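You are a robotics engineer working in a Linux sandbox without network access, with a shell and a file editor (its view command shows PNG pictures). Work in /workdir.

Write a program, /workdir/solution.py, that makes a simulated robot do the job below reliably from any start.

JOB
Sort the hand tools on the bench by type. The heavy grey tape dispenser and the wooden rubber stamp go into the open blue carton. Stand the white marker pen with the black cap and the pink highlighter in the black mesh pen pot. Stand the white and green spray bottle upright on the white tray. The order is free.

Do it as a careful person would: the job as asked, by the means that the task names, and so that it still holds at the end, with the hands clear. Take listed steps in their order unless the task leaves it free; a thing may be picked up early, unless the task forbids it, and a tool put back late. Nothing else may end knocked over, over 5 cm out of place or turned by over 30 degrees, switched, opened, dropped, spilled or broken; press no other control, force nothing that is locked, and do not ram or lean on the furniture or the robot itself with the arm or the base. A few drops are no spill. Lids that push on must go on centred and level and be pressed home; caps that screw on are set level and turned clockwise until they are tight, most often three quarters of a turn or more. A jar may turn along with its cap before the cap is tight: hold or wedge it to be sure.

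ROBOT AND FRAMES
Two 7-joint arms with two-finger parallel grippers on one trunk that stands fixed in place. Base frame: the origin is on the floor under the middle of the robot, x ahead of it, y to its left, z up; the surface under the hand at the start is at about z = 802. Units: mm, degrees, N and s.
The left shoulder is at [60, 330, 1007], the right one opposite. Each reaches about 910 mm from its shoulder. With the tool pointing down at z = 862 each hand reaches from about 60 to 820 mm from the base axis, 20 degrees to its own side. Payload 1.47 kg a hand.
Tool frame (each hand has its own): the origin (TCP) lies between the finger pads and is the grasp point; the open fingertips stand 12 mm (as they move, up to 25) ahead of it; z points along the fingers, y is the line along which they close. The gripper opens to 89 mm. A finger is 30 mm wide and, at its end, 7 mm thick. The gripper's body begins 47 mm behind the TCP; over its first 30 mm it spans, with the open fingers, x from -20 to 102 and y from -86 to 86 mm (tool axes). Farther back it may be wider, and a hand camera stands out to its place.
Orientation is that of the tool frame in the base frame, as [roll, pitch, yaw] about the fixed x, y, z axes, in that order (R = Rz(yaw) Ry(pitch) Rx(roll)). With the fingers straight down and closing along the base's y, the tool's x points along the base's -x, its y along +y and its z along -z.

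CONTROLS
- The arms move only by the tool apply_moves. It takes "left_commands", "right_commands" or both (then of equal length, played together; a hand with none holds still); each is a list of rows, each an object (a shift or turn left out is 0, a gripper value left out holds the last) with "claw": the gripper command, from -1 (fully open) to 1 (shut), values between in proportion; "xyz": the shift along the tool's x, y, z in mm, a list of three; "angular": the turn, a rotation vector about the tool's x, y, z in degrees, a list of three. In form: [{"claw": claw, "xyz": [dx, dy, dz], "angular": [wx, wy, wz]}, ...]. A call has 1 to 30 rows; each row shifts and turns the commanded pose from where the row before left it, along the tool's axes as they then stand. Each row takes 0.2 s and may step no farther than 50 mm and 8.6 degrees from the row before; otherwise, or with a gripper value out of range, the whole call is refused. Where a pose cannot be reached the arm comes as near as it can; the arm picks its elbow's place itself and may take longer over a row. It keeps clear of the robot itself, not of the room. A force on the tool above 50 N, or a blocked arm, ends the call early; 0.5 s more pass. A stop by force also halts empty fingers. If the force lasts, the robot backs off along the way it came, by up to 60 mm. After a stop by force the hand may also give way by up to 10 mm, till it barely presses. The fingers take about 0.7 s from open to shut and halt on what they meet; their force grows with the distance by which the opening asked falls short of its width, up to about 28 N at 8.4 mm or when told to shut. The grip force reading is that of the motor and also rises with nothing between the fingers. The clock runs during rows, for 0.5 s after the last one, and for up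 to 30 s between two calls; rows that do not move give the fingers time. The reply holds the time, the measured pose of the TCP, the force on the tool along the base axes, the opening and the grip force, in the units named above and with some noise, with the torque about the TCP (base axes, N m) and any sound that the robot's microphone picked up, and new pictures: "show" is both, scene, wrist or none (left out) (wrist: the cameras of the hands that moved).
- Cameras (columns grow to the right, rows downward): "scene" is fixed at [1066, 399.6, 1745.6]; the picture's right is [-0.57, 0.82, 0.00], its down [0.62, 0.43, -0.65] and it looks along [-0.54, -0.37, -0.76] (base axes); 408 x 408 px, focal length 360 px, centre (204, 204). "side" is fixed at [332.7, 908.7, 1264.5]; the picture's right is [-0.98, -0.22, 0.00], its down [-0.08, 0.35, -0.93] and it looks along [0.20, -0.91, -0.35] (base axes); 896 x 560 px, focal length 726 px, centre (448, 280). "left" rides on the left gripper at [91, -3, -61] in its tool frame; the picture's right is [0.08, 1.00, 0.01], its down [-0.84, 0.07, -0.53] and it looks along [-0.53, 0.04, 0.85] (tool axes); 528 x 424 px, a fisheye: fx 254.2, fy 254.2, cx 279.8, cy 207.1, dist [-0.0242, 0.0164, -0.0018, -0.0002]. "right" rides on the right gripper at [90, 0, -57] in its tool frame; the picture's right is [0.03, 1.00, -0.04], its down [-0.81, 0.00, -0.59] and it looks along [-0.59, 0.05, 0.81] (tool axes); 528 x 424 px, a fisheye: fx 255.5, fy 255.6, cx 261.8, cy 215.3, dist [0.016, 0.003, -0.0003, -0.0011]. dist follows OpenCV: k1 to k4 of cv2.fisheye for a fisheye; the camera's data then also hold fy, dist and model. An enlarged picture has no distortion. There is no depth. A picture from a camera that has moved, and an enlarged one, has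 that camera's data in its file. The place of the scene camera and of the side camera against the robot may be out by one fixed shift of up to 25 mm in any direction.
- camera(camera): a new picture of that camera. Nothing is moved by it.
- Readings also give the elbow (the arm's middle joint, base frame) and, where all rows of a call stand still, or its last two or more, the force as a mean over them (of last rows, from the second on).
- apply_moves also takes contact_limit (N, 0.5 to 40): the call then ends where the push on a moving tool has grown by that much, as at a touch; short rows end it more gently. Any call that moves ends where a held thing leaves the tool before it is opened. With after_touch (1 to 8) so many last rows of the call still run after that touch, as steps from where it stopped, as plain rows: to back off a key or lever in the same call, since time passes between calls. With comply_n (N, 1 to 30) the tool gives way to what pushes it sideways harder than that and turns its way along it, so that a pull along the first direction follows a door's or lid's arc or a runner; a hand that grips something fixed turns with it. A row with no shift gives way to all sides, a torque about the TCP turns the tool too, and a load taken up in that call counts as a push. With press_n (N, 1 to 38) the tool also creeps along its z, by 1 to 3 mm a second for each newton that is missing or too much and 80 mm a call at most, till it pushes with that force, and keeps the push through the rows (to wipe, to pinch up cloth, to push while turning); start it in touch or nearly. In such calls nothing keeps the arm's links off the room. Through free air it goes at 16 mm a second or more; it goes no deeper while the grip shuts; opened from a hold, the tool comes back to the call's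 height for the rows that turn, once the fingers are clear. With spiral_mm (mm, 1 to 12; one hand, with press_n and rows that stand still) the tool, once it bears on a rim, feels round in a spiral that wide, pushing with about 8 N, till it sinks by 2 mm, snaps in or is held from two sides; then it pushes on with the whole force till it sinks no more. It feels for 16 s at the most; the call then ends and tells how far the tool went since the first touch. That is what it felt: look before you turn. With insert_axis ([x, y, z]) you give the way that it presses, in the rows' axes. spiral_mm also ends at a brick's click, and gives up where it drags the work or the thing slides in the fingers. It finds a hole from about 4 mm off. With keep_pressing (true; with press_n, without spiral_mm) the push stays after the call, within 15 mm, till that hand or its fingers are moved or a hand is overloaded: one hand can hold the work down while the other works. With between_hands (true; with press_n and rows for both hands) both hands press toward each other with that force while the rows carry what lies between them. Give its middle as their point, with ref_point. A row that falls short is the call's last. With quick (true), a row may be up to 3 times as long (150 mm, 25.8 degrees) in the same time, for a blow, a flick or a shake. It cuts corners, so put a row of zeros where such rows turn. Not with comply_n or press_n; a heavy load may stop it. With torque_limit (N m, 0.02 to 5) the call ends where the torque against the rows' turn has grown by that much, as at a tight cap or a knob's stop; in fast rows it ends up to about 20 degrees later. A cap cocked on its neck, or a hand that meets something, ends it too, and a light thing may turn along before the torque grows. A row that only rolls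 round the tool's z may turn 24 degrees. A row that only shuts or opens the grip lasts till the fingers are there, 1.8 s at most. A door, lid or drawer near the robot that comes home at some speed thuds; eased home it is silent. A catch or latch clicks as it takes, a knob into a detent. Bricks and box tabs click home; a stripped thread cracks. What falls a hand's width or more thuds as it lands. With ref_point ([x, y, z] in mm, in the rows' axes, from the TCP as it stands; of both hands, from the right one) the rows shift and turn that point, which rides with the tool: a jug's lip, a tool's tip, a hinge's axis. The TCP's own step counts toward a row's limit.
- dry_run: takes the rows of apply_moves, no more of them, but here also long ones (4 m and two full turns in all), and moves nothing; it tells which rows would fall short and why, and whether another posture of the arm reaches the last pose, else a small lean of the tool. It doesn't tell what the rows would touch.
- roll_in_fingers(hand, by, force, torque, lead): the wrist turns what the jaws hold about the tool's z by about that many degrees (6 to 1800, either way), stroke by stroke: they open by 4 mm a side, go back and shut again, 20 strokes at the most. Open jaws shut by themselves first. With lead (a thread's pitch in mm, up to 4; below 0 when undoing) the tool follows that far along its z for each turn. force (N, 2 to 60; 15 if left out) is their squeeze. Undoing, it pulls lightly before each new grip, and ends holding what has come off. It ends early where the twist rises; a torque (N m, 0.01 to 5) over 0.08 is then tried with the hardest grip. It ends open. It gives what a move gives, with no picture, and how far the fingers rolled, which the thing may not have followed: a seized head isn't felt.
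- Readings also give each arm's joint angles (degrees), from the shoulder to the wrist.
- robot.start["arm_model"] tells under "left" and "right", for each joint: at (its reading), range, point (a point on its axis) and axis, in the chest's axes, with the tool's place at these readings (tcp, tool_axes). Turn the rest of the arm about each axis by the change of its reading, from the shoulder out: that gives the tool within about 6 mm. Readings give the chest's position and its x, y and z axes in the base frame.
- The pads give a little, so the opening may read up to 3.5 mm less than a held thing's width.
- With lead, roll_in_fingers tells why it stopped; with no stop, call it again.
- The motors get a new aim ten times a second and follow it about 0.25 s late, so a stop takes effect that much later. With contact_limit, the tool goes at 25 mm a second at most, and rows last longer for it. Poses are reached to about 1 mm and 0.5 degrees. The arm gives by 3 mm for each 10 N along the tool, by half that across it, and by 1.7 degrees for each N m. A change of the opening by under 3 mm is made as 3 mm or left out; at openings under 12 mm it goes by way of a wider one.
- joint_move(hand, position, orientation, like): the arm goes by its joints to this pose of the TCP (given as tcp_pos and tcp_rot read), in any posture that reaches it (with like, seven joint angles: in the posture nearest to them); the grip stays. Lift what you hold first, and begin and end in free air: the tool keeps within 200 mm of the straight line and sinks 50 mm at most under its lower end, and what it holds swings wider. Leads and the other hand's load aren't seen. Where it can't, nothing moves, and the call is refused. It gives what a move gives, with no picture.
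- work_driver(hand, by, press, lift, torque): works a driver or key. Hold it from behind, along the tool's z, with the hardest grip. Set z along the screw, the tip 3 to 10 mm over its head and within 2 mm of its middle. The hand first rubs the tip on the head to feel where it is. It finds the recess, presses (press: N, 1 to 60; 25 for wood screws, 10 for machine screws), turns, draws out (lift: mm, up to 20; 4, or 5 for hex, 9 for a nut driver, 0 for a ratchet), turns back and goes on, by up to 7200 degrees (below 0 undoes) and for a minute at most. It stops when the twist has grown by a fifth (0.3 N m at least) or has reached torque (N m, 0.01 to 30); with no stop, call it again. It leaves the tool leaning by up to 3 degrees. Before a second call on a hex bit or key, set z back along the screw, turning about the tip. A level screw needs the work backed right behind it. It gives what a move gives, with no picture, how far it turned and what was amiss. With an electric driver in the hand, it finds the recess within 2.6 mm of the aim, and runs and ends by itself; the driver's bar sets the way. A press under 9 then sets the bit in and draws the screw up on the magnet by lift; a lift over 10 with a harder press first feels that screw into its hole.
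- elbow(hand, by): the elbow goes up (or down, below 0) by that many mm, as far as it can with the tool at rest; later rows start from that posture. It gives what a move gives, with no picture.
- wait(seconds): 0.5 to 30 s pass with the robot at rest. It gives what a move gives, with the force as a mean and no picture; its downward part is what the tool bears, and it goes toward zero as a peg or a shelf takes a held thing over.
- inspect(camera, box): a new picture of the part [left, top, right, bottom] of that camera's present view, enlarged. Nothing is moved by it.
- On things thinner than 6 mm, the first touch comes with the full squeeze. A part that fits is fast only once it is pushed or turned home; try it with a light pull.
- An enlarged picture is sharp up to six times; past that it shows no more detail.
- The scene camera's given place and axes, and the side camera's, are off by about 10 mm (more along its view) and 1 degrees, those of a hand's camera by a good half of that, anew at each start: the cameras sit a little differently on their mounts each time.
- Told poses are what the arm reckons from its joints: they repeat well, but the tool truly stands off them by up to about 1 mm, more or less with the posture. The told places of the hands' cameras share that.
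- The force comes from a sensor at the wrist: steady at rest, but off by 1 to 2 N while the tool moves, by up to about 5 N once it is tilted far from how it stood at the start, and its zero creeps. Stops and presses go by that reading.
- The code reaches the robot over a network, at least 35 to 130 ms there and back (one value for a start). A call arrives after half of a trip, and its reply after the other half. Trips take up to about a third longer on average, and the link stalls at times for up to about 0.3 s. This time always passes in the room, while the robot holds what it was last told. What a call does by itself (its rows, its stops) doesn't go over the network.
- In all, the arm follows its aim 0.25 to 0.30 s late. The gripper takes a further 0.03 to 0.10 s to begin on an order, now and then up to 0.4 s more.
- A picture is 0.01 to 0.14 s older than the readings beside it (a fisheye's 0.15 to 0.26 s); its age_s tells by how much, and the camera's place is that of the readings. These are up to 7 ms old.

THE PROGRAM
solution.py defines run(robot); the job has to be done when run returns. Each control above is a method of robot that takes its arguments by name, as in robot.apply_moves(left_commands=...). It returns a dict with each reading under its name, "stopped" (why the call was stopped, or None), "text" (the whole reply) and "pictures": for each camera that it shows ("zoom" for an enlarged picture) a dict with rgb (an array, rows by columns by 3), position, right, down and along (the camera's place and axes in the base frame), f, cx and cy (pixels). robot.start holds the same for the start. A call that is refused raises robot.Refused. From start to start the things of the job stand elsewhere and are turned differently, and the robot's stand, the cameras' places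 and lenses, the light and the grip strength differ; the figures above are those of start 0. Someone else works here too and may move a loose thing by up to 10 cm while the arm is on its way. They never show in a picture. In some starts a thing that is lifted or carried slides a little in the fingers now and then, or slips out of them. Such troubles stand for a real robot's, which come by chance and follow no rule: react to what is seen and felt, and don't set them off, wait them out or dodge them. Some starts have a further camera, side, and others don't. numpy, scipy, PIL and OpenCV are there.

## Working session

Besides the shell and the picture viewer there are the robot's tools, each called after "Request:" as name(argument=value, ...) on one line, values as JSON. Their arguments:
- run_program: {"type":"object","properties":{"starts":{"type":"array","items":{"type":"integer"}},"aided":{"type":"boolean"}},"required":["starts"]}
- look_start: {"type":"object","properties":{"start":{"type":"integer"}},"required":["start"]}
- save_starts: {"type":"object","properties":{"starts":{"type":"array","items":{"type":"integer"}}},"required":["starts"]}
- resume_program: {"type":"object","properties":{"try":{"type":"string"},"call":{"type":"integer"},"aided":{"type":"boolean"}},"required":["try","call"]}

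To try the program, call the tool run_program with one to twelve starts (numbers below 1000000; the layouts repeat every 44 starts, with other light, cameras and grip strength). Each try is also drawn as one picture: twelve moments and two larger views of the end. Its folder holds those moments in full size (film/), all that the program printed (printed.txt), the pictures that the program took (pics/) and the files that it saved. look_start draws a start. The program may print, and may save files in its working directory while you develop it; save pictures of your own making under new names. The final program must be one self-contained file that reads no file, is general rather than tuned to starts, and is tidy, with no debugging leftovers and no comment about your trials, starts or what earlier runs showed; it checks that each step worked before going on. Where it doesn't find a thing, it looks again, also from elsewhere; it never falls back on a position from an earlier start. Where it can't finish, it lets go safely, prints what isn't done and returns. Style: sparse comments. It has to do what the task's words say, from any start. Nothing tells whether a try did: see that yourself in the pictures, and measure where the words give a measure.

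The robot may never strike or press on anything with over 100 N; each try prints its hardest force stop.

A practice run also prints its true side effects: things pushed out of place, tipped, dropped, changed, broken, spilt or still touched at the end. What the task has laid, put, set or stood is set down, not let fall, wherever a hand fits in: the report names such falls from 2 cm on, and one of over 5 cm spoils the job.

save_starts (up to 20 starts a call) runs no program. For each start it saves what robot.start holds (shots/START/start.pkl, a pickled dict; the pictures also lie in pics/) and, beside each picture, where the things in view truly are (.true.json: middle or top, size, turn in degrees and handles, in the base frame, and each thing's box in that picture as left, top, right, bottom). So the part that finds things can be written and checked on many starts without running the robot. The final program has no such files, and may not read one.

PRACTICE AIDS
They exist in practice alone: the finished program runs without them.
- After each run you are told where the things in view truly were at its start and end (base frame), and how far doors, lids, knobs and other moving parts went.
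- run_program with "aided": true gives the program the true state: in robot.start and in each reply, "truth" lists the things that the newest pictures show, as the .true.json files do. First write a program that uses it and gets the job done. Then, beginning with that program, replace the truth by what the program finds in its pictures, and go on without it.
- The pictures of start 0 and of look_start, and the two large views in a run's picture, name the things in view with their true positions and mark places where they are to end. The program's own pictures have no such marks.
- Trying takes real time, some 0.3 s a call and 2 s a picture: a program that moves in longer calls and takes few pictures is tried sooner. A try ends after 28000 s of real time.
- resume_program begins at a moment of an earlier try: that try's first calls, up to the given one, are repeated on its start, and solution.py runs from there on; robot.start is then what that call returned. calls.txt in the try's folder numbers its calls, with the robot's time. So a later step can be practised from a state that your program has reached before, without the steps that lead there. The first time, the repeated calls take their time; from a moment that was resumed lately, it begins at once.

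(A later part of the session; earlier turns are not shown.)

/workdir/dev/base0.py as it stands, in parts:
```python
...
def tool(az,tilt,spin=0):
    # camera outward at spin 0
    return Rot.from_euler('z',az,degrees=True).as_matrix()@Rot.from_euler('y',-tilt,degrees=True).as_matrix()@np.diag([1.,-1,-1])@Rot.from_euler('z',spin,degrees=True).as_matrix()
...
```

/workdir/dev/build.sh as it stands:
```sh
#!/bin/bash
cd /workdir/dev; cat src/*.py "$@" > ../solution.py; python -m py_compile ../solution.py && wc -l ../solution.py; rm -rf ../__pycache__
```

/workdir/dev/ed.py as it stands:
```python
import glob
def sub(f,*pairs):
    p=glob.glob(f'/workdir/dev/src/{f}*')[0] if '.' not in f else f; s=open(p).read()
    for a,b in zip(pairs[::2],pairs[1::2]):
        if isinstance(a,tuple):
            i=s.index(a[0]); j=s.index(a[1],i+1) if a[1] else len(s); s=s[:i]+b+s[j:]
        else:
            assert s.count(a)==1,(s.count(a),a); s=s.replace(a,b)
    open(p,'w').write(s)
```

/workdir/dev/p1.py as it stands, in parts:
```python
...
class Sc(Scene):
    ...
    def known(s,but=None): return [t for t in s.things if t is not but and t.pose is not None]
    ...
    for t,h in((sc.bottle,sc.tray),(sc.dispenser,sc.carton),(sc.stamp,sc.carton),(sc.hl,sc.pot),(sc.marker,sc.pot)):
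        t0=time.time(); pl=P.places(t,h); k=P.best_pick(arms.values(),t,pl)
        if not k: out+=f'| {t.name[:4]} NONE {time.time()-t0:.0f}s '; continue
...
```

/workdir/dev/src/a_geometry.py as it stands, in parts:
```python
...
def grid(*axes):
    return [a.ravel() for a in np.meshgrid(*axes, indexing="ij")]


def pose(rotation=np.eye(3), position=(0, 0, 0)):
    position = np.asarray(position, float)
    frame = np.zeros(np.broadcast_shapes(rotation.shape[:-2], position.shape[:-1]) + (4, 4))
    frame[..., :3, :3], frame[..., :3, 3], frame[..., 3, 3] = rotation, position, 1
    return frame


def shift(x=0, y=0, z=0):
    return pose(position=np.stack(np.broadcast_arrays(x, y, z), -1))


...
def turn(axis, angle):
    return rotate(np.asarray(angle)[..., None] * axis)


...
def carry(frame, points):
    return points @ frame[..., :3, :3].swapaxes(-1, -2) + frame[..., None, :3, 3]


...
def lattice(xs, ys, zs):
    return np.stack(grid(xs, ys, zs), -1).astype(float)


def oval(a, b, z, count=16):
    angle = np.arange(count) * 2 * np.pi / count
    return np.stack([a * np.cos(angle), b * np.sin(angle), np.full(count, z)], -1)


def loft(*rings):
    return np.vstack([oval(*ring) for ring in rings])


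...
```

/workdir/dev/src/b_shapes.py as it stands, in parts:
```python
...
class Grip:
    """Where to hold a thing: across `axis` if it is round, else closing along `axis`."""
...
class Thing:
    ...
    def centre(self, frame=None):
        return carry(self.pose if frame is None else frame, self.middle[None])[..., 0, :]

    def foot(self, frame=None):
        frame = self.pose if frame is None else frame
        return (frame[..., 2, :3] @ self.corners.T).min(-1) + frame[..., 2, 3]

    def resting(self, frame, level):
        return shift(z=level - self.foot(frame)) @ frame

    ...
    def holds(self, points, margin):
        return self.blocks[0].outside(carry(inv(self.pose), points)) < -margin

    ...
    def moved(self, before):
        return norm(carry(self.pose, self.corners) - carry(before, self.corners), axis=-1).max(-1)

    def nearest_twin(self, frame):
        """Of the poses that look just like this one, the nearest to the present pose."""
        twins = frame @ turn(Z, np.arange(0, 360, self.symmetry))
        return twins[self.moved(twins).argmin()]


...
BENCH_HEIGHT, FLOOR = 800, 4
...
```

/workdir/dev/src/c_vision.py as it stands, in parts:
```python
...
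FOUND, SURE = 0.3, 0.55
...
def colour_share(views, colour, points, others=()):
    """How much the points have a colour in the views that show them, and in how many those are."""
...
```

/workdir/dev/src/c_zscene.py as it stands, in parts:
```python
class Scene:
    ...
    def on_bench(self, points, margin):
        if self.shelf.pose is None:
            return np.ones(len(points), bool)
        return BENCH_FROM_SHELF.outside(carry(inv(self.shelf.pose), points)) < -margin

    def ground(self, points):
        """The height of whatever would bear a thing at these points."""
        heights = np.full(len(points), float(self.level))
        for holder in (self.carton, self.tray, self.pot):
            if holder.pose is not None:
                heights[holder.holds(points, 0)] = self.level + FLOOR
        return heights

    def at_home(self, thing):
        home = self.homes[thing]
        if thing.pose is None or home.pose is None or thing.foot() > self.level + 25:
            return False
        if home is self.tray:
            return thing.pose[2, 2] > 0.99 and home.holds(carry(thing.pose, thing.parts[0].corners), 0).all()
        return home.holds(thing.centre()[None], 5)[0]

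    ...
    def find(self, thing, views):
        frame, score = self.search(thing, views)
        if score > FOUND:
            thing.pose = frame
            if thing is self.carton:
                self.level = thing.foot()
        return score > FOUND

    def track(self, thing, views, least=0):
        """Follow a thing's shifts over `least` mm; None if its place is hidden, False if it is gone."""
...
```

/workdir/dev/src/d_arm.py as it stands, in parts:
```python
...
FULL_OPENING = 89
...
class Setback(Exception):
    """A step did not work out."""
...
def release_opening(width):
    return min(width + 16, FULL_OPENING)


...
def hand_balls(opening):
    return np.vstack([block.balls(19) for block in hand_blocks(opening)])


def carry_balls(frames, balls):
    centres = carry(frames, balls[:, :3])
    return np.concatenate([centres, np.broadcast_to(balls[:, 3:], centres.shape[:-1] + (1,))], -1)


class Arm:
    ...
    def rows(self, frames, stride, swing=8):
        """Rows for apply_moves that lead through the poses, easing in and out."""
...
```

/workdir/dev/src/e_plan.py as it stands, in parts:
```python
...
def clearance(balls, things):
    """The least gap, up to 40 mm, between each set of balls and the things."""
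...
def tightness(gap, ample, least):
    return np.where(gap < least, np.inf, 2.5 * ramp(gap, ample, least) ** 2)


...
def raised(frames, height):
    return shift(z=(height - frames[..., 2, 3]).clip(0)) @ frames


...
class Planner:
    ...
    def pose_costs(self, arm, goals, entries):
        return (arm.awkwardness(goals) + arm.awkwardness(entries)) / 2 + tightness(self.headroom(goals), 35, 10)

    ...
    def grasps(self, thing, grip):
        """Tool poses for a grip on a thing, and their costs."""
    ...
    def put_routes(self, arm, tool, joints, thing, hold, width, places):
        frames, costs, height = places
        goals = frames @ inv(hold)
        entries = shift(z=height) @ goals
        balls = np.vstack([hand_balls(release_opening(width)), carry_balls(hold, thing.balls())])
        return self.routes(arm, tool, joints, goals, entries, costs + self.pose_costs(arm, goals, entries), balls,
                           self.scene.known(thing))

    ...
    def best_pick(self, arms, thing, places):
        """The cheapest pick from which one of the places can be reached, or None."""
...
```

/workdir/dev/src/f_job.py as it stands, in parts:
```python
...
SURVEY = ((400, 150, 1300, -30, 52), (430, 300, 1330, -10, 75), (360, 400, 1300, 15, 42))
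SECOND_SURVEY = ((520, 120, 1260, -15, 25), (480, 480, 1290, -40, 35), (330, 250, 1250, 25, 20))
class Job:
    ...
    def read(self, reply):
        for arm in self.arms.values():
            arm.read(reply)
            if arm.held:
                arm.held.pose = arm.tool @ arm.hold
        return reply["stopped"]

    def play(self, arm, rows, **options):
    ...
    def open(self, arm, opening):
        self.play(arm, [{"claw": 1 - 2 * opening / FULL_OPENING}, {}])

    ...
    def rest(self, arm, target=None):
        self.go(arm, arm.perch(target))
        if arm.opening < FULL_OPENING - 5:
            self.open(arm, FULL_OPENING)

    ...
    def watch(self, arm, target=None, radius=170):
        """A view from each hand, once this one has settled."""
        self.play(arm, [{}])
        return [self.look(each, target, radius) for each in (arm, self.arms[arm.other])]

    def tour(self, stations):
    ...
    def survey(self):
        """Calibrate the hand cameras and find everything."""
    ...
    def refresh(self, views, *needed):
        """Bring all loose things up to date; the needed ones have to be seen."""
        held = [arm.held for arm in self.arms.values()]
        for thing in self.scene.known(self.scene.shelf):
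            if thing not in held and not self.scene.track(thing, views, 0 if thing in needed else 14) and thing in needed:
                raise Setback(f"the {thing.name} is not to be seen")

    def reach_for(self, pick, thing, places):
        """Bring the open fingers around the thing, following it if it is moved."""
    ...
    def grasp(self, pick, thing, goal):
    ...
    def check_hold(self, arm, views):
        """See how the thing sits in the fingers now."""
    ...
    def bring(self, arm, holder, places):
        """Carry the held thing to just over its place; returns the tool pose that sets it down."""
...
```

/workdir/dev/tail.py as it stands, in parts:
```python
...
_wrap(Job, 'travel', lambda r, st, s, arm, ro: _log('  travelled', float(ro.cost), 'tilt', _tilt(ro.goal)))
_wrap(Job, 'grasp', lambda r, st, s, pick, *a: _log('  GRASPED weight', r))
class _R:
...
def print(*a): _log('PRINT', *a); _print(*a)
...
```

Request:
run_program(starts=[1], aided=true)

```text
start 1: the program ran to its end; ended at 101 s after 70 calls; force stops 0; side effects: none; picture: runs/009_start1/film.png
truly, at the start (base frame, mm): tape dispenser middle [393.0, 400.0, 841.0], turned -127.0 degrees; display carton middle [668.0, 387.0, 860.0], turned 81.0 degrees; rubber stamp middle [417.0, 63.0, 844.0], turned -32.0 degrees; spray bottle middle [637.0, -248.0, 940.0], turned -160.0 degrees; weighing tray top [746.0, -1.0, 808.0], turned -88.0 degrees; marker pen middle [563.0, -46.0, 814.0], turned -84.0 degrees; pen pot middle [704.0, 188.0, 854.0], turned -88.0 degrees; highlighter middle [528.0, 90.0, 814.0], turned 159.0 degrees; spray bottle trigger middle [672.0, -235.0, 1030.0], turned to -0.0 degrees (shut 0.0, open 20.0)
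truly, at the end (base frame, mm): tape dispenser middle [393.0, 401.0, 841.0], turned -127.0 degrees; display carton middle [668.0, 387.0, 860.0], turned 81.0 degrees; rubber stamp middle [417.0, 63.0, 844.0], turned -32.0 degrees; spray bottle middle [637.0, -248.0, 940.0], turned -160.0 degrees; weighing tray top [746.0, -1.0, 808.0], turned -88.0 degrees; marker pen middle [563.0, -46.0, 814.0], turned -84.0 degrees; pen pot middle [704.0, 188.0, 854.0], turned -88.0 degrees; highlighter middle [528.0, 90.0, 814.0], turned 159.0 degrees; spray bottle trigger middle [672.0, -235.0, 1030.0], turned to -0.0 degrees (shut 0.0, open 20.0); bench basket pull handle middle [613.0, 722.0, 1031.0], turned to -0.0 degrees (shut 0.0, open 140.0)
truly, parts that move: spray bottle trigger turns from 0 (shut) to 20 (open) degrees: -0 at the start, -0 to -0 on the way, -0 at the end; bench basket front left wheel turns from 0 (shut) to 360 (open) degrees: 0 at the start, 0 to 0 on the way, 0 at the end; bench basket pull handle turns from 0 (shut) to 140 (open) degrees: -0 at the start, -0 to -0 on the way, -0 at the end
, tool_pose(P, heading(d) - az, 0))
    ~~~~~~~^^^^^^^^^^^^^^^^^^^^^^^^^^^^^^^^^^^^^^^
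  File "solution.py", line 1177, in go
    self.swing(arm, goal)
    ~~~~~~~~~~^^^^^^^^^^^
  File "solution.py", line 1167, in swing
    self.read(self.robot.joint_move(hand=arm.name, position=origin(goal).tolist(), orientation=angles.tolist(),
              ~~~~~~~~~~~~~~~~~~~~~^^^^^^^^^^^^^^^^^^^^^^^^^^^^^^^^^^^^^^^^^^^^^^^^^^^^^^^^^^^^^^^^^^^^^^^^^^^^
                                    like=EASY_POSTURE))
                                    ^^^^^^^^^^^^^^^^^^
  File "solution.py", line 1406, in f
    try: r = getattr(s.r, n)(**k)
             ~~~~~~~~~~~~~~~^^^^^
           ~~~~~~~~~~~~^^
Refused: it found no way there; nothing moved
```

```bash
cd /workdir/dev; grep -A16 -B4 GRASPED ../runs/009_start1/log.txt | grep -v view | cut -c1-170; python vw.py 1 16 17 18 19
```

```text
      > l 74.40 apply 2  [379.7 383.5 888.1] q [-25 -23  15 153   8  50  37] F [-0.2  0.3  0.5] [-0.05, -0.03, 0.0] w 47.20 0.10 
      > l 75.80 apply 2  [380.  383.2 888. ] q [-25 -23  15 152   8  50  37] F [ 1.4 -1.2  0.4] [0.02, 0.0, -0.08] w 19.30 28.20 
      > l 77.70 apply 6  [379.3 383.1 913.2] q [-24 -26  15 150   8  55  37] F [-0.1  0.  -6. ] [-0.09, 0.05, 0.0] w 19.30 27.70 
      > l 78.70 apply 2  [379.  383.  913.1] q [-24 -26  15 150   8  55  37] F [-0.2  0.2 -5.9] [-0.14, 0.06, 0.0] w 18.70 27.80 
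  GRASPED weight 6.40
  hold [0.72] moved 3.53 rot [-0.2  2.  -0.2] err [0.3 0.9 1.5] yaw -0 ttilt 0
      > l 82.10 apply 9  [379.3 382.6 963.3] q [-24 -30  14 144   7  65  37] F [-0.3  0.  -5.9] [-0.11, 0.06, 0.0] w 18.70 27.90 
  hold [0.66] moved 1.07 rot [0.  0.4 0. ] err [-0.3  0.8  1.3] yaw -0 ttilt 0
      > l 86.00 apply 12  [379.5 383.1 888.6] q [-24 -23  15 153   7  50  38] F [-0.1  0.1 -5.7] [-0.13, 0.08, 0.0] w 18.70 27.70 
      > l 87.20 apply 2  [379.6 383.1 889.7] q [-24 -23  15 153   7  50  38] F [ 0.  -0.1  0.2] [0.02, 0.0, 0.0] w 34.70 0.00 
  TRACK tape dispenser True [0.61] moved 0.54 err [0.  0.2 2.1] yaw -0 ttilt 0
      > l 90.00 apply 6  [ 379.2  382.6 1039.3] q [-25 -32  13 133   6  78  37] F [-0.3  0.2  0.3] [-0.03, -0.05, 0.01] w 34.70 0.00 
      > r 92.80 apply 10  [ 479.4 -259.2 1230. ] q [  39   -7  -62  133  102  114 -123] F [0.  0.5 0.2] [0.05, 0.0, -0.06] w 88.70 0.00 
      > r 94.00 apply 3  [ 479.7 -259.9 1230. ] q [  39   -6  -62  133  102  114 -123] F [0.4 0.2 0.1] [0.05, -0.02, 0.0] w 88.70 0.10 
  travelled 0.06 tilt 120.00
```

View /workdir/dev/a.png

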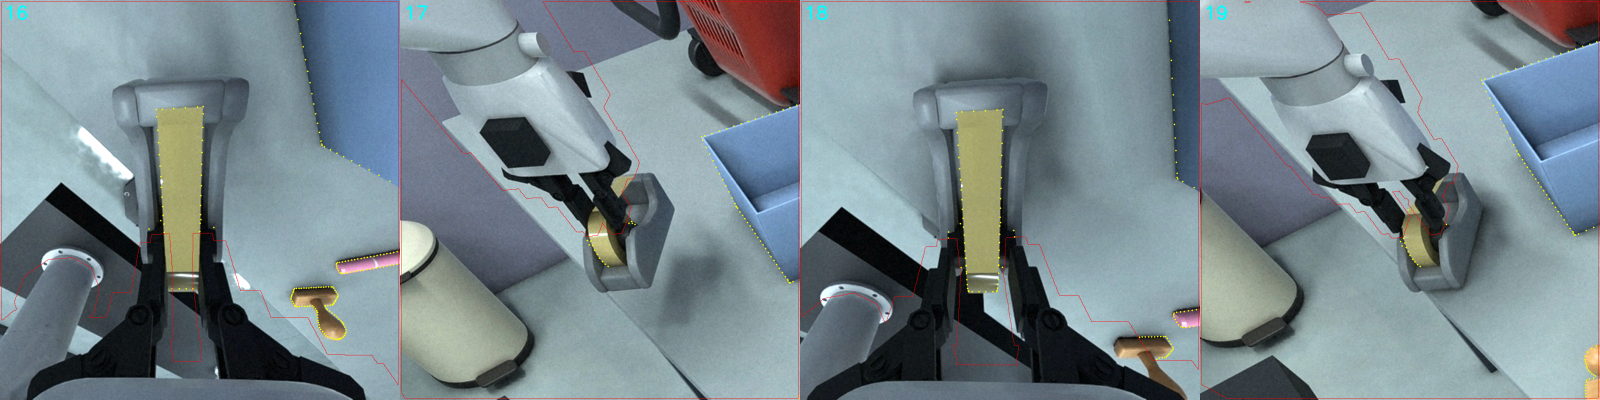

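```bash
cd /workdir/dev; python - <<'E'
from ed import sub
sub('b_shapes',"grips=[Grip((0, 0, 28), Y, 58, 16, 40)],","grips=[Grip((0, 0, 28), Y, 58, 16, 40), Grip((22, 0, 64), Y, 19, 7, 20, cost=2.2),\n               Grip((15, 0, 35), Z, 71, 12, 40)],",
"    pose: np.ndarray = None\n","    pose: np.ndarray = None\n    lost: bool = True\n")
sub('c_zscene',
"        self.level = BENCH_HEIGHT\n","        self.level, self.bare = BENCH_HEIGHT, np.zeros((0, 3))\n",
'''    def settled(''','''    def contents(self, holder):
        return [thing for thing, home in self.homes.items() if home is holder and self.at_home(thing)]

    def map_bench(self, views):
        """Note the spots of bare bench, well away from its edges."""
        spots = lattice(range(300, 800, 40), range(-600, 800, 40), self.level)
        share, _ = colour_share(views, "bench", spots[:, None] + loft((35, 35, 0, 6), (75, 75, 0, 12)))
        self.bare = spots[(share.mean(1) > 0.7) & self.on_bench(spots, 90) & (self.ground(spots) == self.level)]

    def settled(''',
'''            thing.pose = frame
            if thing is self.carton:''','''            thing.pose, thing.lost = frame, False
            if thing is self.carton:''',
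'''        if score < FOUND:
            return False
        frame = thing.nearest_twin(frame)
        if thing.moved(frame) > least:
''','''        thing.lost = score < FOUND
        if thing.lost:
            return False
        frame = thing.nearest_twin(frame)
        if thing.moved(frame) > 10:
            for inner in self.contents(thing):
                inner.pose = frame @ inv(thing.pose) @ inner.pose
        if thing.moved(frame) > least:
''')
sub('e_plan',
('    def grasps(','        upright ='),'''    def grasps(self, thing, frame, grip):
        """Tool poses for a grip on a thing in a pose, and their costs."""
        axis, point = frame[:3, :3] @ grip.axis, carry(frame, np.array([grip.point]))[0]
''',"thing.foot() + 1 - tips","thing.foot(frame) + 1 - tips",
('    def places(','    def put_routes'),'''    def home_places(self, thing):
        """Poses of a thing in its holder, their costs and the height to come in from."""
        scene, holder = self.scene, self.scene.homes[thing]
        if holder is scene.pot:
            spots = np.vstack([[(0, 0, 0)], oval(12, 12, 0, 6), oval(22, 22, 0, 12)])
            stances, stance_costs = turn(Y, [90, -90, 78, -78, 102, -102]), np.array([0.1, 0.1, 0, 0, 0, 0])
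        else:
            spots = lattice(np.arange(-105, 106, 15), np.arange(-105, 106, 15), 0)
            stances = np.array(thing.rests if holder is scene.carton else thing.rests[:1])
            stance_costs = 3 * (1 - stances[:, 2, 2])
        spot, yaw, stance = grid(range(len(spots)), np.arange(0, 360, 15), range(len(stances)))
        frames = holder.pose @ pose(position=spots[spot]) @ turn(Z, yaw) @ stances[stance]
        frames = thing.resting(frames, scene.level + FLOOR)
        gap = clearance(carry_balls(frames, thing.balls()), scene.known(thing))
        keep = (gap > 1) & holder.holds(thing.centre(frames), 10)
        costs = stance_costs[stance] + holder.centring * (norm(spots[spot], axis=1) / 100) ** 2
        costs += 0.4 * tightness(gap, 25, 1)
        return frames[keep], costs[keep], max(holder.corners[:, 2].max() + 20, 50)

    def bench_places(self, thing):
        """Like home_places, but on the bare bench, where the thing is well placed for a new grasp."""
        frames = (pose(position=self.scene.bare)[:, None] @ turn(Z, np.arange(0, 360, 30))).reshape(-1, 4, 4)
        frames = thing.resting(frames, self.scene.level)
        tools, costs = self.grasps(thing, np.eye(4), thing.grips[0])
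        home, goals, easiest = self.home_places(thing), frames[:, None] @ tools, np.full(len(frames), 8.0)
        for arm in self.arms.values():
            total = costs + self.onward(arm, tools, home) + self.pose_costs(arm, goals, goals @ shift(z=-80))
            easiest = np.minimum(easiest, total.min(1))
        gap = clearance(carry_balls(frames, thing.balls() + [0, 0, 0, 45]), self.scene.known(thing))
        return frames, easiest + tightness(gap, 40, -5), 50

    def onward(self, arm, holds, places):
        """For tool poses in a thing's frame, the least that putting it down could cost."""
        frames, costs, height = places
        return np.array([(costs + self.pose_costs(arm, frames @ hold, shift(z=height) @ frames @ hold)).min(initial=np.inf)
                         for hold in holds])

''',
"        tools, costs = self.grasps(thing, grip)\n","        tools, costs = self.grasps(thing, thing.pose, grip)\n",
('        onward = np.full(len(tools)','        for route in self.routes(arm, arm.tool, arm.joints, tools'),'''        costs[clearance(carry_balls(tools, hand_balls(grip.width + 12)), [thing]) < 0] = np.inf
        onward, usable = np.zeros(len(tools)), np.isfinite(costs)
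        onward[usable] = self.onward(arm, inv(thing.pose) @ tools[usable], places)
        opening = min(grip.width + slack, FULL_OPENING)
        balls = hand_balls(opening)
''',
"        balls = np.vstack([hand_balls(release","        costs = costs + self.pose_costs(arm, goals, entries) + self.variety * self.random.random(len(goals))\n        balls = np.vstack([hand_balls(release",
'''costs + self.pose_costs(arm, goals, entries), balls,
                           self.scene.known(thing))''',"costs, balls, self.scene.known(thing))")
sub('d_arm',"self.held = self.hold = self.way_out = None\n","self.held = self.hold = self.way_out = None\n        self.load = 0\n")
sub('f_job',
'''            if arm.held and arm.opening < 6:
                raise Setback(f"the {arm.held.name} slipped out of the fingers")
''','''            if stopped and arm.held:
                self.read(self.robot.wait(seconds=0.8))
            if arm.held and arm.opening < 6:
                thing = self.let_go(arm)
                raise Setback(f"the {thing.name} slipped out of the fingers")
''',
'''    def move(self''','''    def let_go(self, arm):
        thing, arm.held = arm.held, None
        thing.pose, thing.lost = self.scene.settled(thing), True
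        return thing

    def move(self''',
'''            self.scene.find(thing, views)

''','''            self.scene.find(thing, views)
        self.scene.map_bench(views)

    def seek(self, *needed):
        """Look for lost things: where they were, then all over the bench, then from other sides."""
        left = self.arms["left"]
        for thing in needed:
            if thing.lost and thing.pose is not None:
                self.scene.track(thing, self.watch(left, thing.centre(), 250))
        for stations in ((), SECOND_SURVEY, SURVEY):
            if any(thing.lost for thing in needed):
                views = self.tour(stations)
                for thing in self.scene.things:
                    if thing.lost:
                        self.scene.find(thing, views)
        for thing in needed:
            if thing.lost:
                raise Setback(f"the {thing.name} was not found")

''',
"0 if thing in needed else 14","0 if thing in needed else 10",
"        arm.unloaded = arm.force[2]","        unloaded = arm.force[2]","        return max(arm.unloaded - arm.force[2], 0)","        arm.load = max(unloaded - arm.force[2], 0)",
"    def bring(self, arm, holder, places):","    def bring(self, arm, places):",
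'''        thing = arm.held
        for _ in range(6):
            route = next(self.planner.put_routes(arm, arm.tool, arm.joints, thing, arm.hold, arm.opening + 2, places()),
                         None)
''','''        thing, holder = arm.held, self.scene.homes[arm.held]
        needed = [holder] if places == self.planner.home_places else []
        for _ in range(6):
            routes = self.planner.put_routes(arm, arm.tool, arm.joints, thing, arm.hold, arm.opening, places(thing))
            route = next(routes, None)
''',"self.refresh(views, holder)","self.refresh(views, *needed)","thing, places())\n            if not pick","thing, places(thing))\n            if not pick",
"def set_down(self, arm, goal, weight):\n        thing, above = arm.held, raised(goal, arm.tool[2, 3])","def set_down(self, arm, goal):\n        above = raised(goal, arm.tool[2, 3])","5 + weight / 2","5 + arm.load / 2","2.5 + weight","2.5 + arm.load",
"nothing bears the {thing.name}","nothing bears the {arm.held.name}",
'''        arm.held = None
        self.open(arm, release_opening(arm.opening + 2))
        thing.pose = self.scene.settled(thing)
''','''        self.let_go(arm)
        self.open(arm, release_opening(arm.opening))
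''',
('    def transfer(',None),'''    def back_out(self, arm):
        if arm.way_out is not None:
            self.play(arm, arm.rows([arm.way_out], 15))
            arm.way_out = None

    def deliver(self, arm, choices):
        """Set the held thing down at the first kind of place that works out."""
        for places in choices:
            try:
                self.check_hold(arm, self.watch(arm, arm.held.centre()))
                return self.set_down(arm, self.bring(arm, places))
            except Setback as setback:
                if not arm.held:
                    raise
                print("Trying again:", setback)
                self.back_out(arm)
                self.planner.variety += 0.5
        raise Setback(f"no place to put the {arm.held.name}")

    def transfer(self, thing):
        """Take a thing home or, if no single grasp does that, to a handier place on the bench."""
        holder, home, bench = self.scene.homes[thing], self.planner.home_places, self.planner.bench_places
        self.seek(holder, thing)
        for places in (home, bench):
            pick = self.planner.best_pick(self.arms.values(), thing, places(thing))
            if pick:
                break
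        else:
            raise Setback(f"no way to take the {thing.name}")
        arm = pick.arm
        self.rest(self.arms[arm.other], (thing.centre() + holder.centre()) / 2)
        pick, goal = self.reach_for(pick, thing, places)
        self.grasp(pick, thing, goal)
        self.deliver(arm, [places] * 3 + [bench] * 2)
        self.refresh(self.watch(arm, thing.centre()), thing)
        self.rest(arm)

    def recover(self):
        """Lower and free whatever is still held, and bring the hands clear."""
        for arm in sorted(self.arms.values(), key=lambda each: each.tool[2, 3]):
            with suppress(Setback):
                if arm.held:
                    depth = arm.held.foot() - self.scene.level + 10
                    self.play(arm, arm.rows([shift(z=-depth) @ arm.tool], 3), contact_limit=4 + arm.load)
                    self.let_go(arm)
            self.open(arm, release_opening(arm.opening))
            self.back_out(arm)
            with suppress(Setback, self.robot.Refused):
                self.rest(arm)

    def undone(self):
        return [thing for thing in self.scene.homes if not self.scene.at_home(thing)]

    def work(self):
        self.survey()
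        tries = dict.fromkeys(self.scene.homes, 0)
        while True:
            self.refresh(self.watch(self.arms["left"]))
            waiting = [thing for thing in self.undone() if tries[thing] < MOST_TRIES]
            if not waiting:
                break
            thing = min(waiting, key=lambda each: tries[each] // 3)
            self.planner.variety = 0.3 * tries[thing]
            tries[thing] += 1
            try:
                self.transfer(thing)
            except (Setback, self.robot.Refused) as setback:
                print("Setback:", setback)
                self.recover()


def run(robot):
    job = Job(robot)
    job.work()
    for thing in job.undone():
        print(f"Not done: the {thing.name} is not in its place ({job.scene.homes[thing].name}).")
''',
"EASY_POSTURE =","MOST_TRIES = 7\nEASY_POSTURE =")
sub('a_geom',"from dataclasses","from contextlib import suppress\nfrom dataclasses")
E
sed -i "s/P.places(t,h)/P.home_places(t)/" p1.py; sed -i "s/'  GRASPED weight', r/'  GRASPED weight', pick.arm.load/" tail.py; python p1.py 0 14 25; ./build.sh tail.py
```

```text
 0 | r0 c0.8 t-50/-50 d15 1s | l0 c3.1 t20/20 d60 1s | l0 c0.9 t20/20 d67 2s | r0 c2.2 t-10/68 d0 2s | r1 c3.0 t-10/80 d22 2s 
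14 | r0 c1.1 t40/40 d0 1s | l1 c5.9 t20/20 d15 1s | l0 c2.0 t30/30 d60 2s | r1 c2.8 t0/78 d0 2s | r0 c2.9 t-10/80 d22 2s 
25 | r1 c3.5 t90/90 d76 1s | l1 c5.3 t0/0 d45 1s | l0 c0.6 t0/0 d54 2s | r0 c4.3 t-10/68 d0 1s | l1 c3.1 t-10/80 d22 2s 
1524 ../solution.py
```

Request:
run_program(starts=[0,2,3,7,14,25], aided=true)

```text
start 0: the program ran to its end; ended at 550 s after 413 calls; force stops 0; side effects: none; picture: runs/010_start0/film.png
truly, at the start (base frame, mm): tape dispenser middle [558.0, 368.0, 838.0], turned 124.0 degrees; display carton middle [790.0, 172.0, 857.0], turned 0.0 degrees; rubber stamp middle [459.0, -218.0, 841.0], turned -84.0 degrees; spray bottle middle [419.0, -412.0, 937.0], turned 76.0 degrees; weighing tray top [705.0, -339.0, 805.0], turned 88.0 degrees; marker pen middle [358.0, -321.0, 811.0], turned 90.0 degrees; pen pot middle [736.0, -101.0, 851.0], turned 126.0 degrees; highlighter middle [533.0, -100.0, 810.0], turned -158.0 degrees; spray bottle trigger middle [411.0, -447.0, 1027.0], turned to -0.0 degrees (shut 0.0, open 20.0)
truly, at the end (base frame, mm): tape dispenser middle [788.0, 204.0, 842.0], turned -46.0 degrees; display carton middle [790.0, 171.0, 857.0], turned 0.0 degrees; rubber stamp middle [834.0, 82.0, 845.0], turned -15.0 degrees; spray bottle middle [708.0, -323.0, 941.0], turned 149.0 degrees; weighing tray top [705.0, -339.0, 805.0], turned 88.0 degrees; marker pen middle [745.0, -88.0, 871.0], turned 2.0 degrees; pen pot middle [736.0, -100.0, 851.0], turned 126.0 degrees; highlighter middle [753.0, -101.0, 866.0], turned 174.0 degrees
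truly, parts that move: spray bottle trigger turns from 0 (shut) to 20 (open) degrees: -0 at the start, -0 to -0 on the way, -0 at the end; bench basket pull handle turns from 0 (shut) to 140 (open) degrees: -0 at the start, -0 to -0 on the way, -0 at the end; bench basket front handle turns from 0 (shut) to 92 (open) degrees: -0 at the start, -0 to -0 on the way, -0 at the end; bench basket front left wheel turns from 0 (shut) to 360 (open) degrees: 0 at the start, 0 to 0 on the way, 0 at the end; scanner power switch turns from -9 (shut) to 9 (open) degrees: 9 at the start, 9 to 9 on the way, 9 at the end; white ruled notebook cover turns from 0 (shut) to 180 (open) degrees: -0 at the start, -0 to -0 on the way, -0 at the end; blue grid notebook cover turns from 0 (shut) to 180 (open) degrees: -0 at the start, -0 to -0 on the way, -0 at the end; green plain notebook cover turns from 0 (shut) to 180 (open) degrees: -0 at the start, -0 to -0 on the way, -0 at the end
Setback: the spray bottle was not found
Setback: the spray bottle is not to be seen
Setback: the spray bottle was not found

start 2: the program ran to its end; ended at 597 s after 441 calls; force stops 0; side effects: none; picture: runs/010_start2/film.png
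truly, at the start (base frame, mm): tape dispenser middle [423.0, 324.0, 841.0], turned -100.0 degrees; display carton middle [716.0, 276.0, 860.0], turned -89.0 degrees; rubber stamp middle [458.0, -95.0, 844.0], turned -16.0 degrees; spray bottle middle [520.0, -412.0, 940.0], turned 73.0 degrees; weighing tray top [726.0, -277.0, 808.0], turned -100.0 degrees; marker pen middle [485.0, -13.0, 814.0], turned -23.0 degrees; pen pot middle [716.0, -9.0, 854.0], turned -157.0 degrees; highlighter middle [480.0, -207.0, 813.0], turned -104.0 degrees; spray bottle trigger middle [510.0, -447.0, 1030.0], turned to -0.0 degrees (shut 0.0, open 20.0)
truly, at the end (base frame, mm): tape dispenser middle [671.0, 275.0, 845.0], turned -149.0 degrees; display carton middle [717.0, 275.0, 860.0], turned -89.0 degrees; rubber stamp middle [777.0, 248.0, 848.0], turned 2.0 degrees; spray bottle middle [723.0, -282.0, 944.0], turned 55.0 degrees; weighing tray top [726.0, -277.0, 808.0], turned -100.0 degrees; marker pen middle [719.0, -3.0, 870.0], turned 30.0 degrees; pen pot middle [716.0, -9.0, 854.0], turned -157.0 degrees; highlighter middle [734.0, -11.0, 869.0], turned 165.0 degrees
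truly, parts that move: spray bottle trigger turns from 0 (shut) to 20 (open) degrees: -0 at the start, -0 to -0 on the way, -0 at the end; printer power switch slides from 0 (shut) to 16 (open) mm: 0 at the start, 0 to 0 on the way, 0 at the end; scanner power switch turns from -9 (shut) to 9 (open) degrees: 9 at the start, 9 to 9 on the way, 9 at the end; blue grid notebook cover turns from 0 (shut) to 180 (open) degrees: -0 at the start, -0 to -0 on the way, -0 at the end; white ruled notebook cover turns from 0 (shut) to 180 (open) degrees: -0 at the start, -0 to -0 on the way, -0 at the end; green plain notebook cover turns from 0 (shut) to 180 (open) degrees: -0 at the start, -0 to -0 on the way, -0 at the end; bench basket front left wheel turns from 0 (shut) to 360 (open) degrees: 0 at the start, 0 to 0 on the way, 0 at the end; bench basket pull handle turns from 0 (shut) to 140 (open) degrees: -0 at the start, -0 to -0 on the way, -0 at the end
Trying again: nothing bears the highlighter
Trying again: nothing bears the highlighter
Trying again: nothing bears the highlighter
Setback: the highlighter was moved out of the hand's way

start 3: the program ran to its end; ended at 530 s after 374 calls; force stops 0; side effects: none; picture: runs/010_start3/film.png
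truly, at the start (base frame, mm): tape dispenser middle [509.0, 388.0, 843.0], turned 163.0 degrees; display carton middle [844.0, 271.0, 862.0], turned 84.0 degrees; rubber stamp middle [389.0, 51.0, 846.0], turned 101.0 degrees; spray bottle middle [505.0, -256.0, 942.0], turned -82.0 degrees; weighing tray top [753.0, -291.0, 810.0], turned 161.0 degrees; marker pen middle [422.0, -63.0, 816.0], turned 180.0 degrees; pen pot middle [666.0, 63.0, 856.0], turned -7.0 degrees; highlighter middle [524.0, -62.0, 815.0], turned -105.0 degrees; spray bottle trigger middle [500.0, -220.0, 1032.0], turned to -0.0 degrees (shut 0.0, open 20.0)
truly, at the end (base frame, mm): tape dispenser middle [830.0, 275.0, 847.0], turned -6.0 degrees; display carton middle [845.0, 271.0, 862.0], turned 84.0 degrees; rubber stamp middle [795.0, 216.0, 850.0], turned 130.0 degrees; spray bottle middle [757.0, -287.0, 946.0], turned -170.0 degrees; weighing tray top [753.0, -291.0, 810.0], turned 161.0 degrees; marker pen middle [646.0, 75.0, 878.0], turned 38.0 degrees; pen pot middle [666.0, 63.0, 856.0], turned -7.0 degrees; highlighter middle [675.0, 73.0, 870.0], turned -123.0 degrees
truly, parts that move: spray bottle trigger turns from 0 (shut) to 20 (open) degrees: -0 at the start, -0 to -0 on the way, -0 at the end; scanner power switch turns from -9 (shut) to 9 (open) degrees: 9 at the start, 9 to 9 on the way, 9 at the end; blue grid notebook cover turns from 0 (shut) to 180 (open) degrees: -0 at the start, -0 to -0 on the way, -0 at the end; white ruled notebook cover turns from 0 (shut) to 180 (open) degrees: -0 at the start, -0 to -0 on the way, -0 at the end; green plain notebook cover turns from 0 (shut) to 180 (open) degrees: -0 at the start, -0 to -0 on the way, -0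 at the end; bench basket front left wheel turns from 0 (shut) to 360 (open) degrees: 0 at the start, 0 to 0 on the way, 0 at the end; bench basket pull handle turns from 0 (shut) to 140 (open) degrees: -0 at the start, -0 to -0 on the way, -0 at the end; bench basket front handle turns from 0 (shut) to 92 (open) degrees: -0 at the start, -0 to -0 on the way, -0 at the end
Trying again: the right hand did not get there (stopped in row 5 (right hand): the force on the tool changed by as much as was asked; the commanded pose now lies on the row's line, as far along as the tool got)
Trying again: the left hand did not get there (stopped in row 9 (left hand): the force on the tool changed by as much as was asked; the commanded pose now lies on the row's line, as far along as the tool got)
Setback: the rubber stamp is not to be seen
Setback: the marker pen is not to be seen

start 7: the program ran to its end; ended at 552 s after 390 calls; force stops 0; side effects: none; picture: runs/010_start7/film.png
truly, at the start (base frame, mm): tape dispenser middle [463.0, 533.0, 835.0], turned 82.0 degrees; display carton middle [657.0, 332.0, 854.0], turned 101.0 degrees; rubber stamp middle [516.0, 156.0, 838.0], turned -2.0 degrees; spray bottle middle [426.0, -157.0, 934.0], turned 113.0 degrees; weighing tray top [663.0, -127.0, 802.0], turned 178.0 degrees; marker pen middle [449.0, 59.0, 808.0], turned -118.0 degrees; pen pot middle [785.0, 176.0, 848.0], turned 79.0 degrees; highlighter middle [641.0, 172.0, 807.0], turned -8.0 degrees; spray bottle trigger middle [440.0, -191.0, 1024.0], turned to -0.0 degrees (shut 0.0, open 20.0)
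truly, at the end (base frame, mm): tape dispenser middle [653.0, 347.0, 839.0], turned 42.0 degrees; display carton middle [657.0, 332.0, 854.0], turned 101.0 degrees; rubber stamp middle [711.0, 297.0, 842.0], turned -65.0 degrees; spray bottle middle [663.0, -128.0, 938.0], turned 147.0 degrees; weighing tray top [663.0, -127.0, 802.0], turned 178.0 degrees; marker pen middle [799.0, 103.0, 869.0], turned -54.0 degrees; pen pot middle [778.0, 100.0, 848.0], turned 78.0 degrees; highlighter middle [785.0, 92.0, 861.0], turned -43.0 degrees
truly, parts that move: spray bottle trigger turns from 0 (shut) to 20 (open) degrees: -0 at the start, -0 to -0 on the way, -0 at the end; scanner power switch turns from -9 (shut) to 9 (open) degrees: 9 at the start, 9 to 9 on the way, 9 at the end; blue grid notebook cover turns from 0 (shut) to 180 (open) degrees: -0 at the start, -0 to -0 on the way, -0 at the end; white ruled notebook cover turns from 0 (shut) to 180 (open) degrees: -0 at the start, -0 to -0 on the way, -0 at the end; bench basket pull handle turns from 0 (shut) to 140 (open) degrees: -0 at the start, -0 to -0 on the way, -0 at the end; bench basket front left wheel turns from 0 (shut) to 360 (open) degrees: 0 at the start, 0 to 0 on the way, 0 at the end; bench basket front handle turns from 0 (shut) to 92 (open) degrees: -0 at the start, -0 to -0 on the way, -0 at the end; bench basket front right wheel turns from 0 (shut) to 360 (open) degrees: 0 at the start, 0 to 0 on the way, 0 at the end
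Setback: the highlighter was moved out of the hand's way

start 14: the program ran to its end; ended at 816 s after 696 calls; force stops 0; side effects: spray tipped; picture: runs/010_start14/film.png
truly, at the start (base frame, mm): tape dispenser middle [598.0, 337.0, 831.0], turned 168.0 degrees; display carton middle [821.0, 179.0, 850.0], turned -10.0 degrees; rubber stamp middle [535.0, 19.0, 834.0], turned -62.0 degrees; spray bottle middle [456.0, -530.0, 930.0], turned 71.0 degrees; weighing tray top [828.0, -332.0, 798.0], turned 81.0 degrees; marker pen middle [447.0, -201.0, 804.0], turned 129.0 degrees; pen pot middle [830.0, -79.0, 844.0], turned 137.0 degrees; highlighter middle [596.0, -81.0, 804.0], turned -21.0 degrees; bench basket pull handle middle [769.0, 612.0, 1021.0], turned to -0.0 degrees (shut 0.0, open 140.0); spray bottle trigger middle [444.0, -565.0, 1020.0], turned to -0.0 degrees (shut 0.0, open 20.0)
truly, at the end (base frame, mm): tape dispenser middle [827.0, 223.0, 835.0], turned 19.0 degrees; display carton middle [823.0, 180.0, 850.0], turned -11.0 degrees; rubber stamp middle [853.0, 96.0, 838.0], turned -55.0 degrees; spray bottle middle [438.0, -726.0, 849.0], turned 0.0 degrees; weighing tray top [828.0, -332.0, 798.0], turned 81.0 degrees; marker pen middle [820.0, -97.0, 867.0], turned 19.0 degrees; pen pot middle [831.0, -79.0, 844.0], turned 137.0 degrees; highlighter middle [844.0, -81.0, 858.0], turned -15.0 degrees
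truly, parts that move: bench basket pull handle turns from 0 (shut) to 140 (open) degrees: -0 at the start, -0 to -0 on the way, -0 at the end; spray bottle trigger turns from 0 (shut) to 20 (open) degrees: -0 at the start, -0 to -0 on the way, -0 at the end; printer power switch slides from 0 (shut) to 16 (open) mm: 0 at the start, 0 to 0 on the way, 0 at the end; print key slides from 0 (shut) to 3 (open) mm: -0 at the start, -0 to -0 on the way, -0 at the end; bench basket front handle turns from 0 (shut) to 92 (open) degrees: -0 at the start, -0 to -0 on the way, -0 at the end; bench basket front left wheel turns from 0 (shut) to 360 (open) degrees: 0 at the start, 0 to 0 on the way, 0 at the end; bench basket rear left wheel turns from 0 (shut) to 360 (open) degrees: 0 at the start, 0 to 0 on the way, 0 at the end; white ruled notebook cover turns from 0 (shut) to 180 (open) degrees: -0 at the start, -0 to -0 on the way, -0 at the end
Setback: the spray bottle slipped out of the fingers
Setback: the spray bottle was not found
Setback: the spray bottle was not found
Setback: the marker pen is not to be seen
Setback: the spray bottle was not found
Setback: the spray bottle was not found
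Setback: the spray bottle was not found
Setback: the spray bottle was not found
Not done: the spray bottle is not in its place (tray).

start 25: the program ran to its end; ended at 482 s after 363 calls; force stops 0; side effects: spray tipped; spray was dropped, not set down; spray bottle was let fall 10 cm into its place; picture: runs/010_start25/film.png
truly, at the start (base frame, mm): tape dispenser middle [472.0, 330.0, 844.0], turned -84.0 degrees; display carton middle [663.0, 307.0, 863.0], turned -84.0 degrees; rubber stamp middle [445.0, 41.0, 847.0], turned 109.0 degrees; spray bottle middle [485.0, -264.0, 943.0], turned -31.0 degrees; weighing tray top [998.0, -234.0, 811.0], turned 11.0 degrees; marker pen middle [516.0, 67.0, 817.0], turned -75.0 degrees; pen pot middle [711.0, 55.0, 857.0], turned 46.0 degrees; highlighter middle [745.0, -231.0, 816.0], turned 77.0 degrees; spray bottle trigger middle [453.0, -246.0, 1033.0], turned to -0.0 degrees (shut 0.0, open 20.0)
truly, at the end (base frame, mm): tape dispenser middle [619.0, 302.0, 848.0], turned -54.0 degrees; display carton middle [663.0, 307.0, 863.0], turned -84.0 degrees; rubber stamp middle [705.0, 328.0, 851.0], turned 104.0 degrees; spray bottle middle [691.0, -475.0, 835.0], turned -129.0 degrees; weighing tray top [998.0, -234.0, 811.0], turned 11.0 degrees; marker pen middle [712.0, 30.0, 879.0], turned 19.0 degrees; pen pot middle [711.0, 56.0, 857.0], turned 46.0 degrees; highlighter middle [718.0, 71.0, 872.0], turned -119.0 degrees
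truly, parts that move: spray bottle trigger turns from 0 (shut) to 20 (open) degrees: -0 at the start, -0 to -0 on the way, -0 at the end; scanner power switch turns from -9 (shut) to 9 (open) degrees: 9 at the start, 9 to 9 on the way, 9 at the end; blue grid notebook cover turns from 0 (shut) to 180 (open) degrees: -0 at the start, -0 to -0 on the way, -0 at the end; green plain notebook cover turns from 0 (shut) to 180 (open) degrees: -0 at the start, -0 to -0 on the way, -0 at the end; bench basket front left wheel turns from 0 (shut) to 360 (open) degrees: 0 at the start, 0 to 0 on the way, 0 at the end; bench basket pull handle turns from 0 (shut) to 140 (open) degrees: -0 at the start, -0 to -0 on the way, -0 at the end; bench basket front handle turns from 0 (shut) to 92 (open) degrees: -0 at the start, -0 to -0 on the way, -0 at the end; printer power switch slides from 0 (shut) to 16 (open) mm: 0 at the start, 0 to 0 on the way, 0 at the end
Setback: the spray bottle is not to be seen
Trying again: the tray is not to be seen
Trying again: the tray is not to be seen
Setback: the spray bottle is not to be seen
Trying again: the pen pot is not to be seen
```

```bash
cd /workdir/runs; f(){ sed -E 's/ q \[[^]]*\]//; s/ +/ /g' | cut -c1-230; }; echo 14; awk '/PICK spray/{p=1} p{print} /PRINT/{exit}' 010_start14/log.txt | grep -v view | f | tail -16; echo 25; awk '/GRASPED/{p=1} p{print} /PICK tape/{exit}' 010_start25/log.txt | grep -v '   view\|    track' | f | head -36
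```

```text
14
 travelled 0.73 tilt 40.00
 TRACK spray bottle True [0.53, 0.53, 0.05, 0.06] moved 1.96 err [-0.4 -0.1 1. ] yaw 1 ttilt 0
 > r 73.70 apply 3 [ 475.3 -473.3 1117.7] F [1. 0.1 0. ] [0.01, 0.16, -0.11] w 53.90 0.00 
 > r 77.40 apply 8 6 [ 457.1 -522.1 1062.2] F [ 1.2 -0.3 0.1] [0.07, 0.18, -0.14] w 53.90 0.10 
 TRACK spray bottle True [0.45, 0.45, 0.03, 0.07] moved 1.52 err [ 0.5 -0.3 0.7] yaw 0 ttilt 0
 > r 80.10 apply 5 6 [ 458.4 -522.4 1056.5] F [ 1.1 -0.3 0. ] [0.06, 0.16, -0.13] w 53.90 0.00 
 > r 81.00 apply 2 [ 458.2 -522.5 1056.5] F [ 1.1 -0.2 0. ] [0.04, 0.17, -0.13] w 53.90 0.10 
 > r 82.40 apply 2 [ 458.3 -522.5 1056.5] F [ 1.6 -0.4 -0.2] [0.06, 0.09, -0.17] w 24.10 20.60 
 > r 84.10 apply 6 [ 458.4 -522.7 1081.1] F [ 1.1 -0.1 -8.1] [0.05, 0.15, -0.12] w 24.10 20.70 
 > r 85.10 apply 2 [ 458.5 -522.6 1080.9] F [ 1.1 0.1 -8.1] [0.04, 0.15, -0.11] w 24.10 21.00 
 GRASPED weight 8.10
 hold [0.38, 0.39] moved 6.56 rot [-0.3 1.3 -0.9] err [-2.5 -1.5 0.5] yaw 1 ttilt 0
 > r 87.80 apply 4 [ 458.1 -522.4 1126.4] F [ 0.8 -0.3 -8.3] [0.07, 0.13, -0.1] w 24.10 21.00 
 > r 88.90 apply 17 [ 512. -494.6 1126.4] F [ 0.6 -0.1 -0.2] [0.01, 0.11, -0.07] w 0.00 16.90 stopped in row 4 (right hand): the held thing left the tool; the commanded pose is now the measured one
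 > r 90.20 wait 0 [ 511.7 -494.3 1126.3] F [ 1. -0.1 -0.1] [0.01, 0.15, -0.11] w 0.00 16.90 
PRINT Setback: the spray bottle slipped out of the fingers
25
 GRASPED weight 8.00
 hold [0.33, 0.34] moved 7.21 rot [0.4 1.1 1. ] err [-2.1 2.4 -3.8] yaw -2 ttilt 0
 > r 171.30 apply 4 [ 490.6 -275.1 1081.4] F [ 0.1 4.7 -4.1] [-0.62, -0.22, 0.2] w 32.30 28.30 
 > r 176.40 apply 17 [ 916.4 -264.5 1080.5] F [-1.8 4.1 -4. ] [-0.31, 0.58, -0.67] w 32.30 28.10 
 > r 177.60 apply 3 [ 916.4 -262.1 1065.9] F [-1.8 4.1 -3.8] [-0.32, 0.63, -0.67] w 32.30 27.90 
 travelled 1.43 tilt 88.86
 hold [0.69] moved 3.37 rot [ 0.2 -0.5 -0.6] err [ 0.8 1.7 -3.9] yaw -2 ttilt 1
 TRACK tray True [0.37, 0.41] moved 8.32 err [ -2.9 -13.8 0.4] yaw 0 ttilt 0
 > r 180.30 apply 3 [ 923.6 -250.7 1065.8] F [-2.1 4.2 -3.9] [-0.31, 0.6, -0.7] w 32.30 27.80 
 travelled 1.23 tilt 89.35
 hold [0.66] moved 0.62 rot [ 0. -0.1 -0. ] err [ 0.3 1.3 -3.3] yaw -2 ttilt 1
 TRACK tray False [0.3, 0.34] moved 0.00 err [ -2.9 -13.8 0.4] yaw 0 ttilt 0
PRINT Trying again: the tray is not to be seen
 hold [0.68] moved 1.30 rot [-0.2 -0.3 0. ] err [-0.2 1.2 -3. ] yaw -2 ttilt 1
 > r 184.20 apply 4 [ 913. -280.6 1065. ] F [-2.1 3.9 -4.1] [-0.12, 0.65, -0.62] w 32.30 28.00 
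 travelled 1.89 tilt 89.70
 hold [0.66] moved 1.50 rot [-0.1 -0.1 -0.4] err [ 0.4 1.1 -3.6] yaw -2 ttilt 1
 TRACK tray False [0.3, 0.33] moved 0.00 err [ -2.9 -13.8 0.4] yaw 0 ttilt 0
PRINT Trying again: the tray is not to be seen
 hold [0.66] moved 0.97 rot [-0.3 0.1 -0.2] err [ 0.5 0.9 -3.5] yaw -2 ttilt 1
 > r 188.00 apply 3 [ 913.3 -281.6 1066.2] F [-2.1 3.9 -4.1] [-0.15, 0.65, -0.65] w 32.30 27.80 
 > r 189.20 apply 3 [ 913.9 -280.6 1065.4] F [-2.5 3.7 -3.9] [-0.15, 0.68, -0.62] w 32.30 27.80 
 travelled 1.85 tilt 89.73
 hold [0.63] moved 0.94 rot [-0.2 -0.1 0.1] err [ 0.2 1.5 -3.5] yaw -3 ttilt 0
 TRACK tray True [0.34, 0.35] moved 0.95 err [ -2.7 -14. -0.2] yaw -0 ttilt 0
 > r 192.80 apply 5 9.00 [ 913.8 -280.5 1025.7] F [-2. 3.8 -3.9] [-0.16, 0.68, -0.63] w 32.30 27.80 
 > r 196.90 apply 23 10.50 [ 913.7 -281.6 1015.3] F [-2.2 3.6 2.1] [-0.09, 0.54, -0.65] w 32.30 27.70 stopped in row 18 (right hand): the force on the tool changed by as much as was asked; the commanded pose now lies on the row's 
 > r 198.30 wait 0 [ 913.7 -281.6 1015.3] F [-2.5 3.9 0.5] [-0.1, 0.54, -0.64] w 32.30 28.20 
 > r 199.50 apply 3 [ 913.9 -281.7 1015.4] F [-2.1 4.2 -1.8] [-0.1, 0.55, -0.64] w 32.30 28.20 
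 > r 201.50 apply 2 [ 914.1 -281. 1015.6] F [-2.1 4. 3.9] [-0.13, 0.58, -0.66] w 48.10 0.00 
 > r 203.50 apply 6 [ 914. -281.6 1063. ] F [-1.9 4.1 -4.2] [0.11, 0.5, -0.66] w 48.10 0.10 
 TRACK spray bottle False [0.05, 0.1, 0.23, 0.17] moved 0.00 err [ 14. 24.5 -39.5] yaw -5 ttilt 13
PRINT Setback: the spray bottle is not to be seen
 > r 207.00 apply 2 [ 914. -281.4 1061.7] F [-2. 3.8 -4. ] [0.17, 0.51, -0.62] w 64.00 0.10 
 > r 208.70 apply 5 [ 914.5 -281.3 1152.7] F [-2.3 4. -3.9] [0.16, 0.54, -0.66] w 64.00 0.00 
 > r 212.50 apply 16 [ 330.3 -417.3 1322. ] F [-1.2 2. -5.3] [-0.02, 0.26, -0.29] w 63.60 0.00 
```

```bash
cd /workdir/dev; grep -A12 'slipped out' ../runs/010_start14/log.txt | grep view | head -4; python vw.py 14 20 21 22 23
```

```text
   view 18 left
   view 19 right
```

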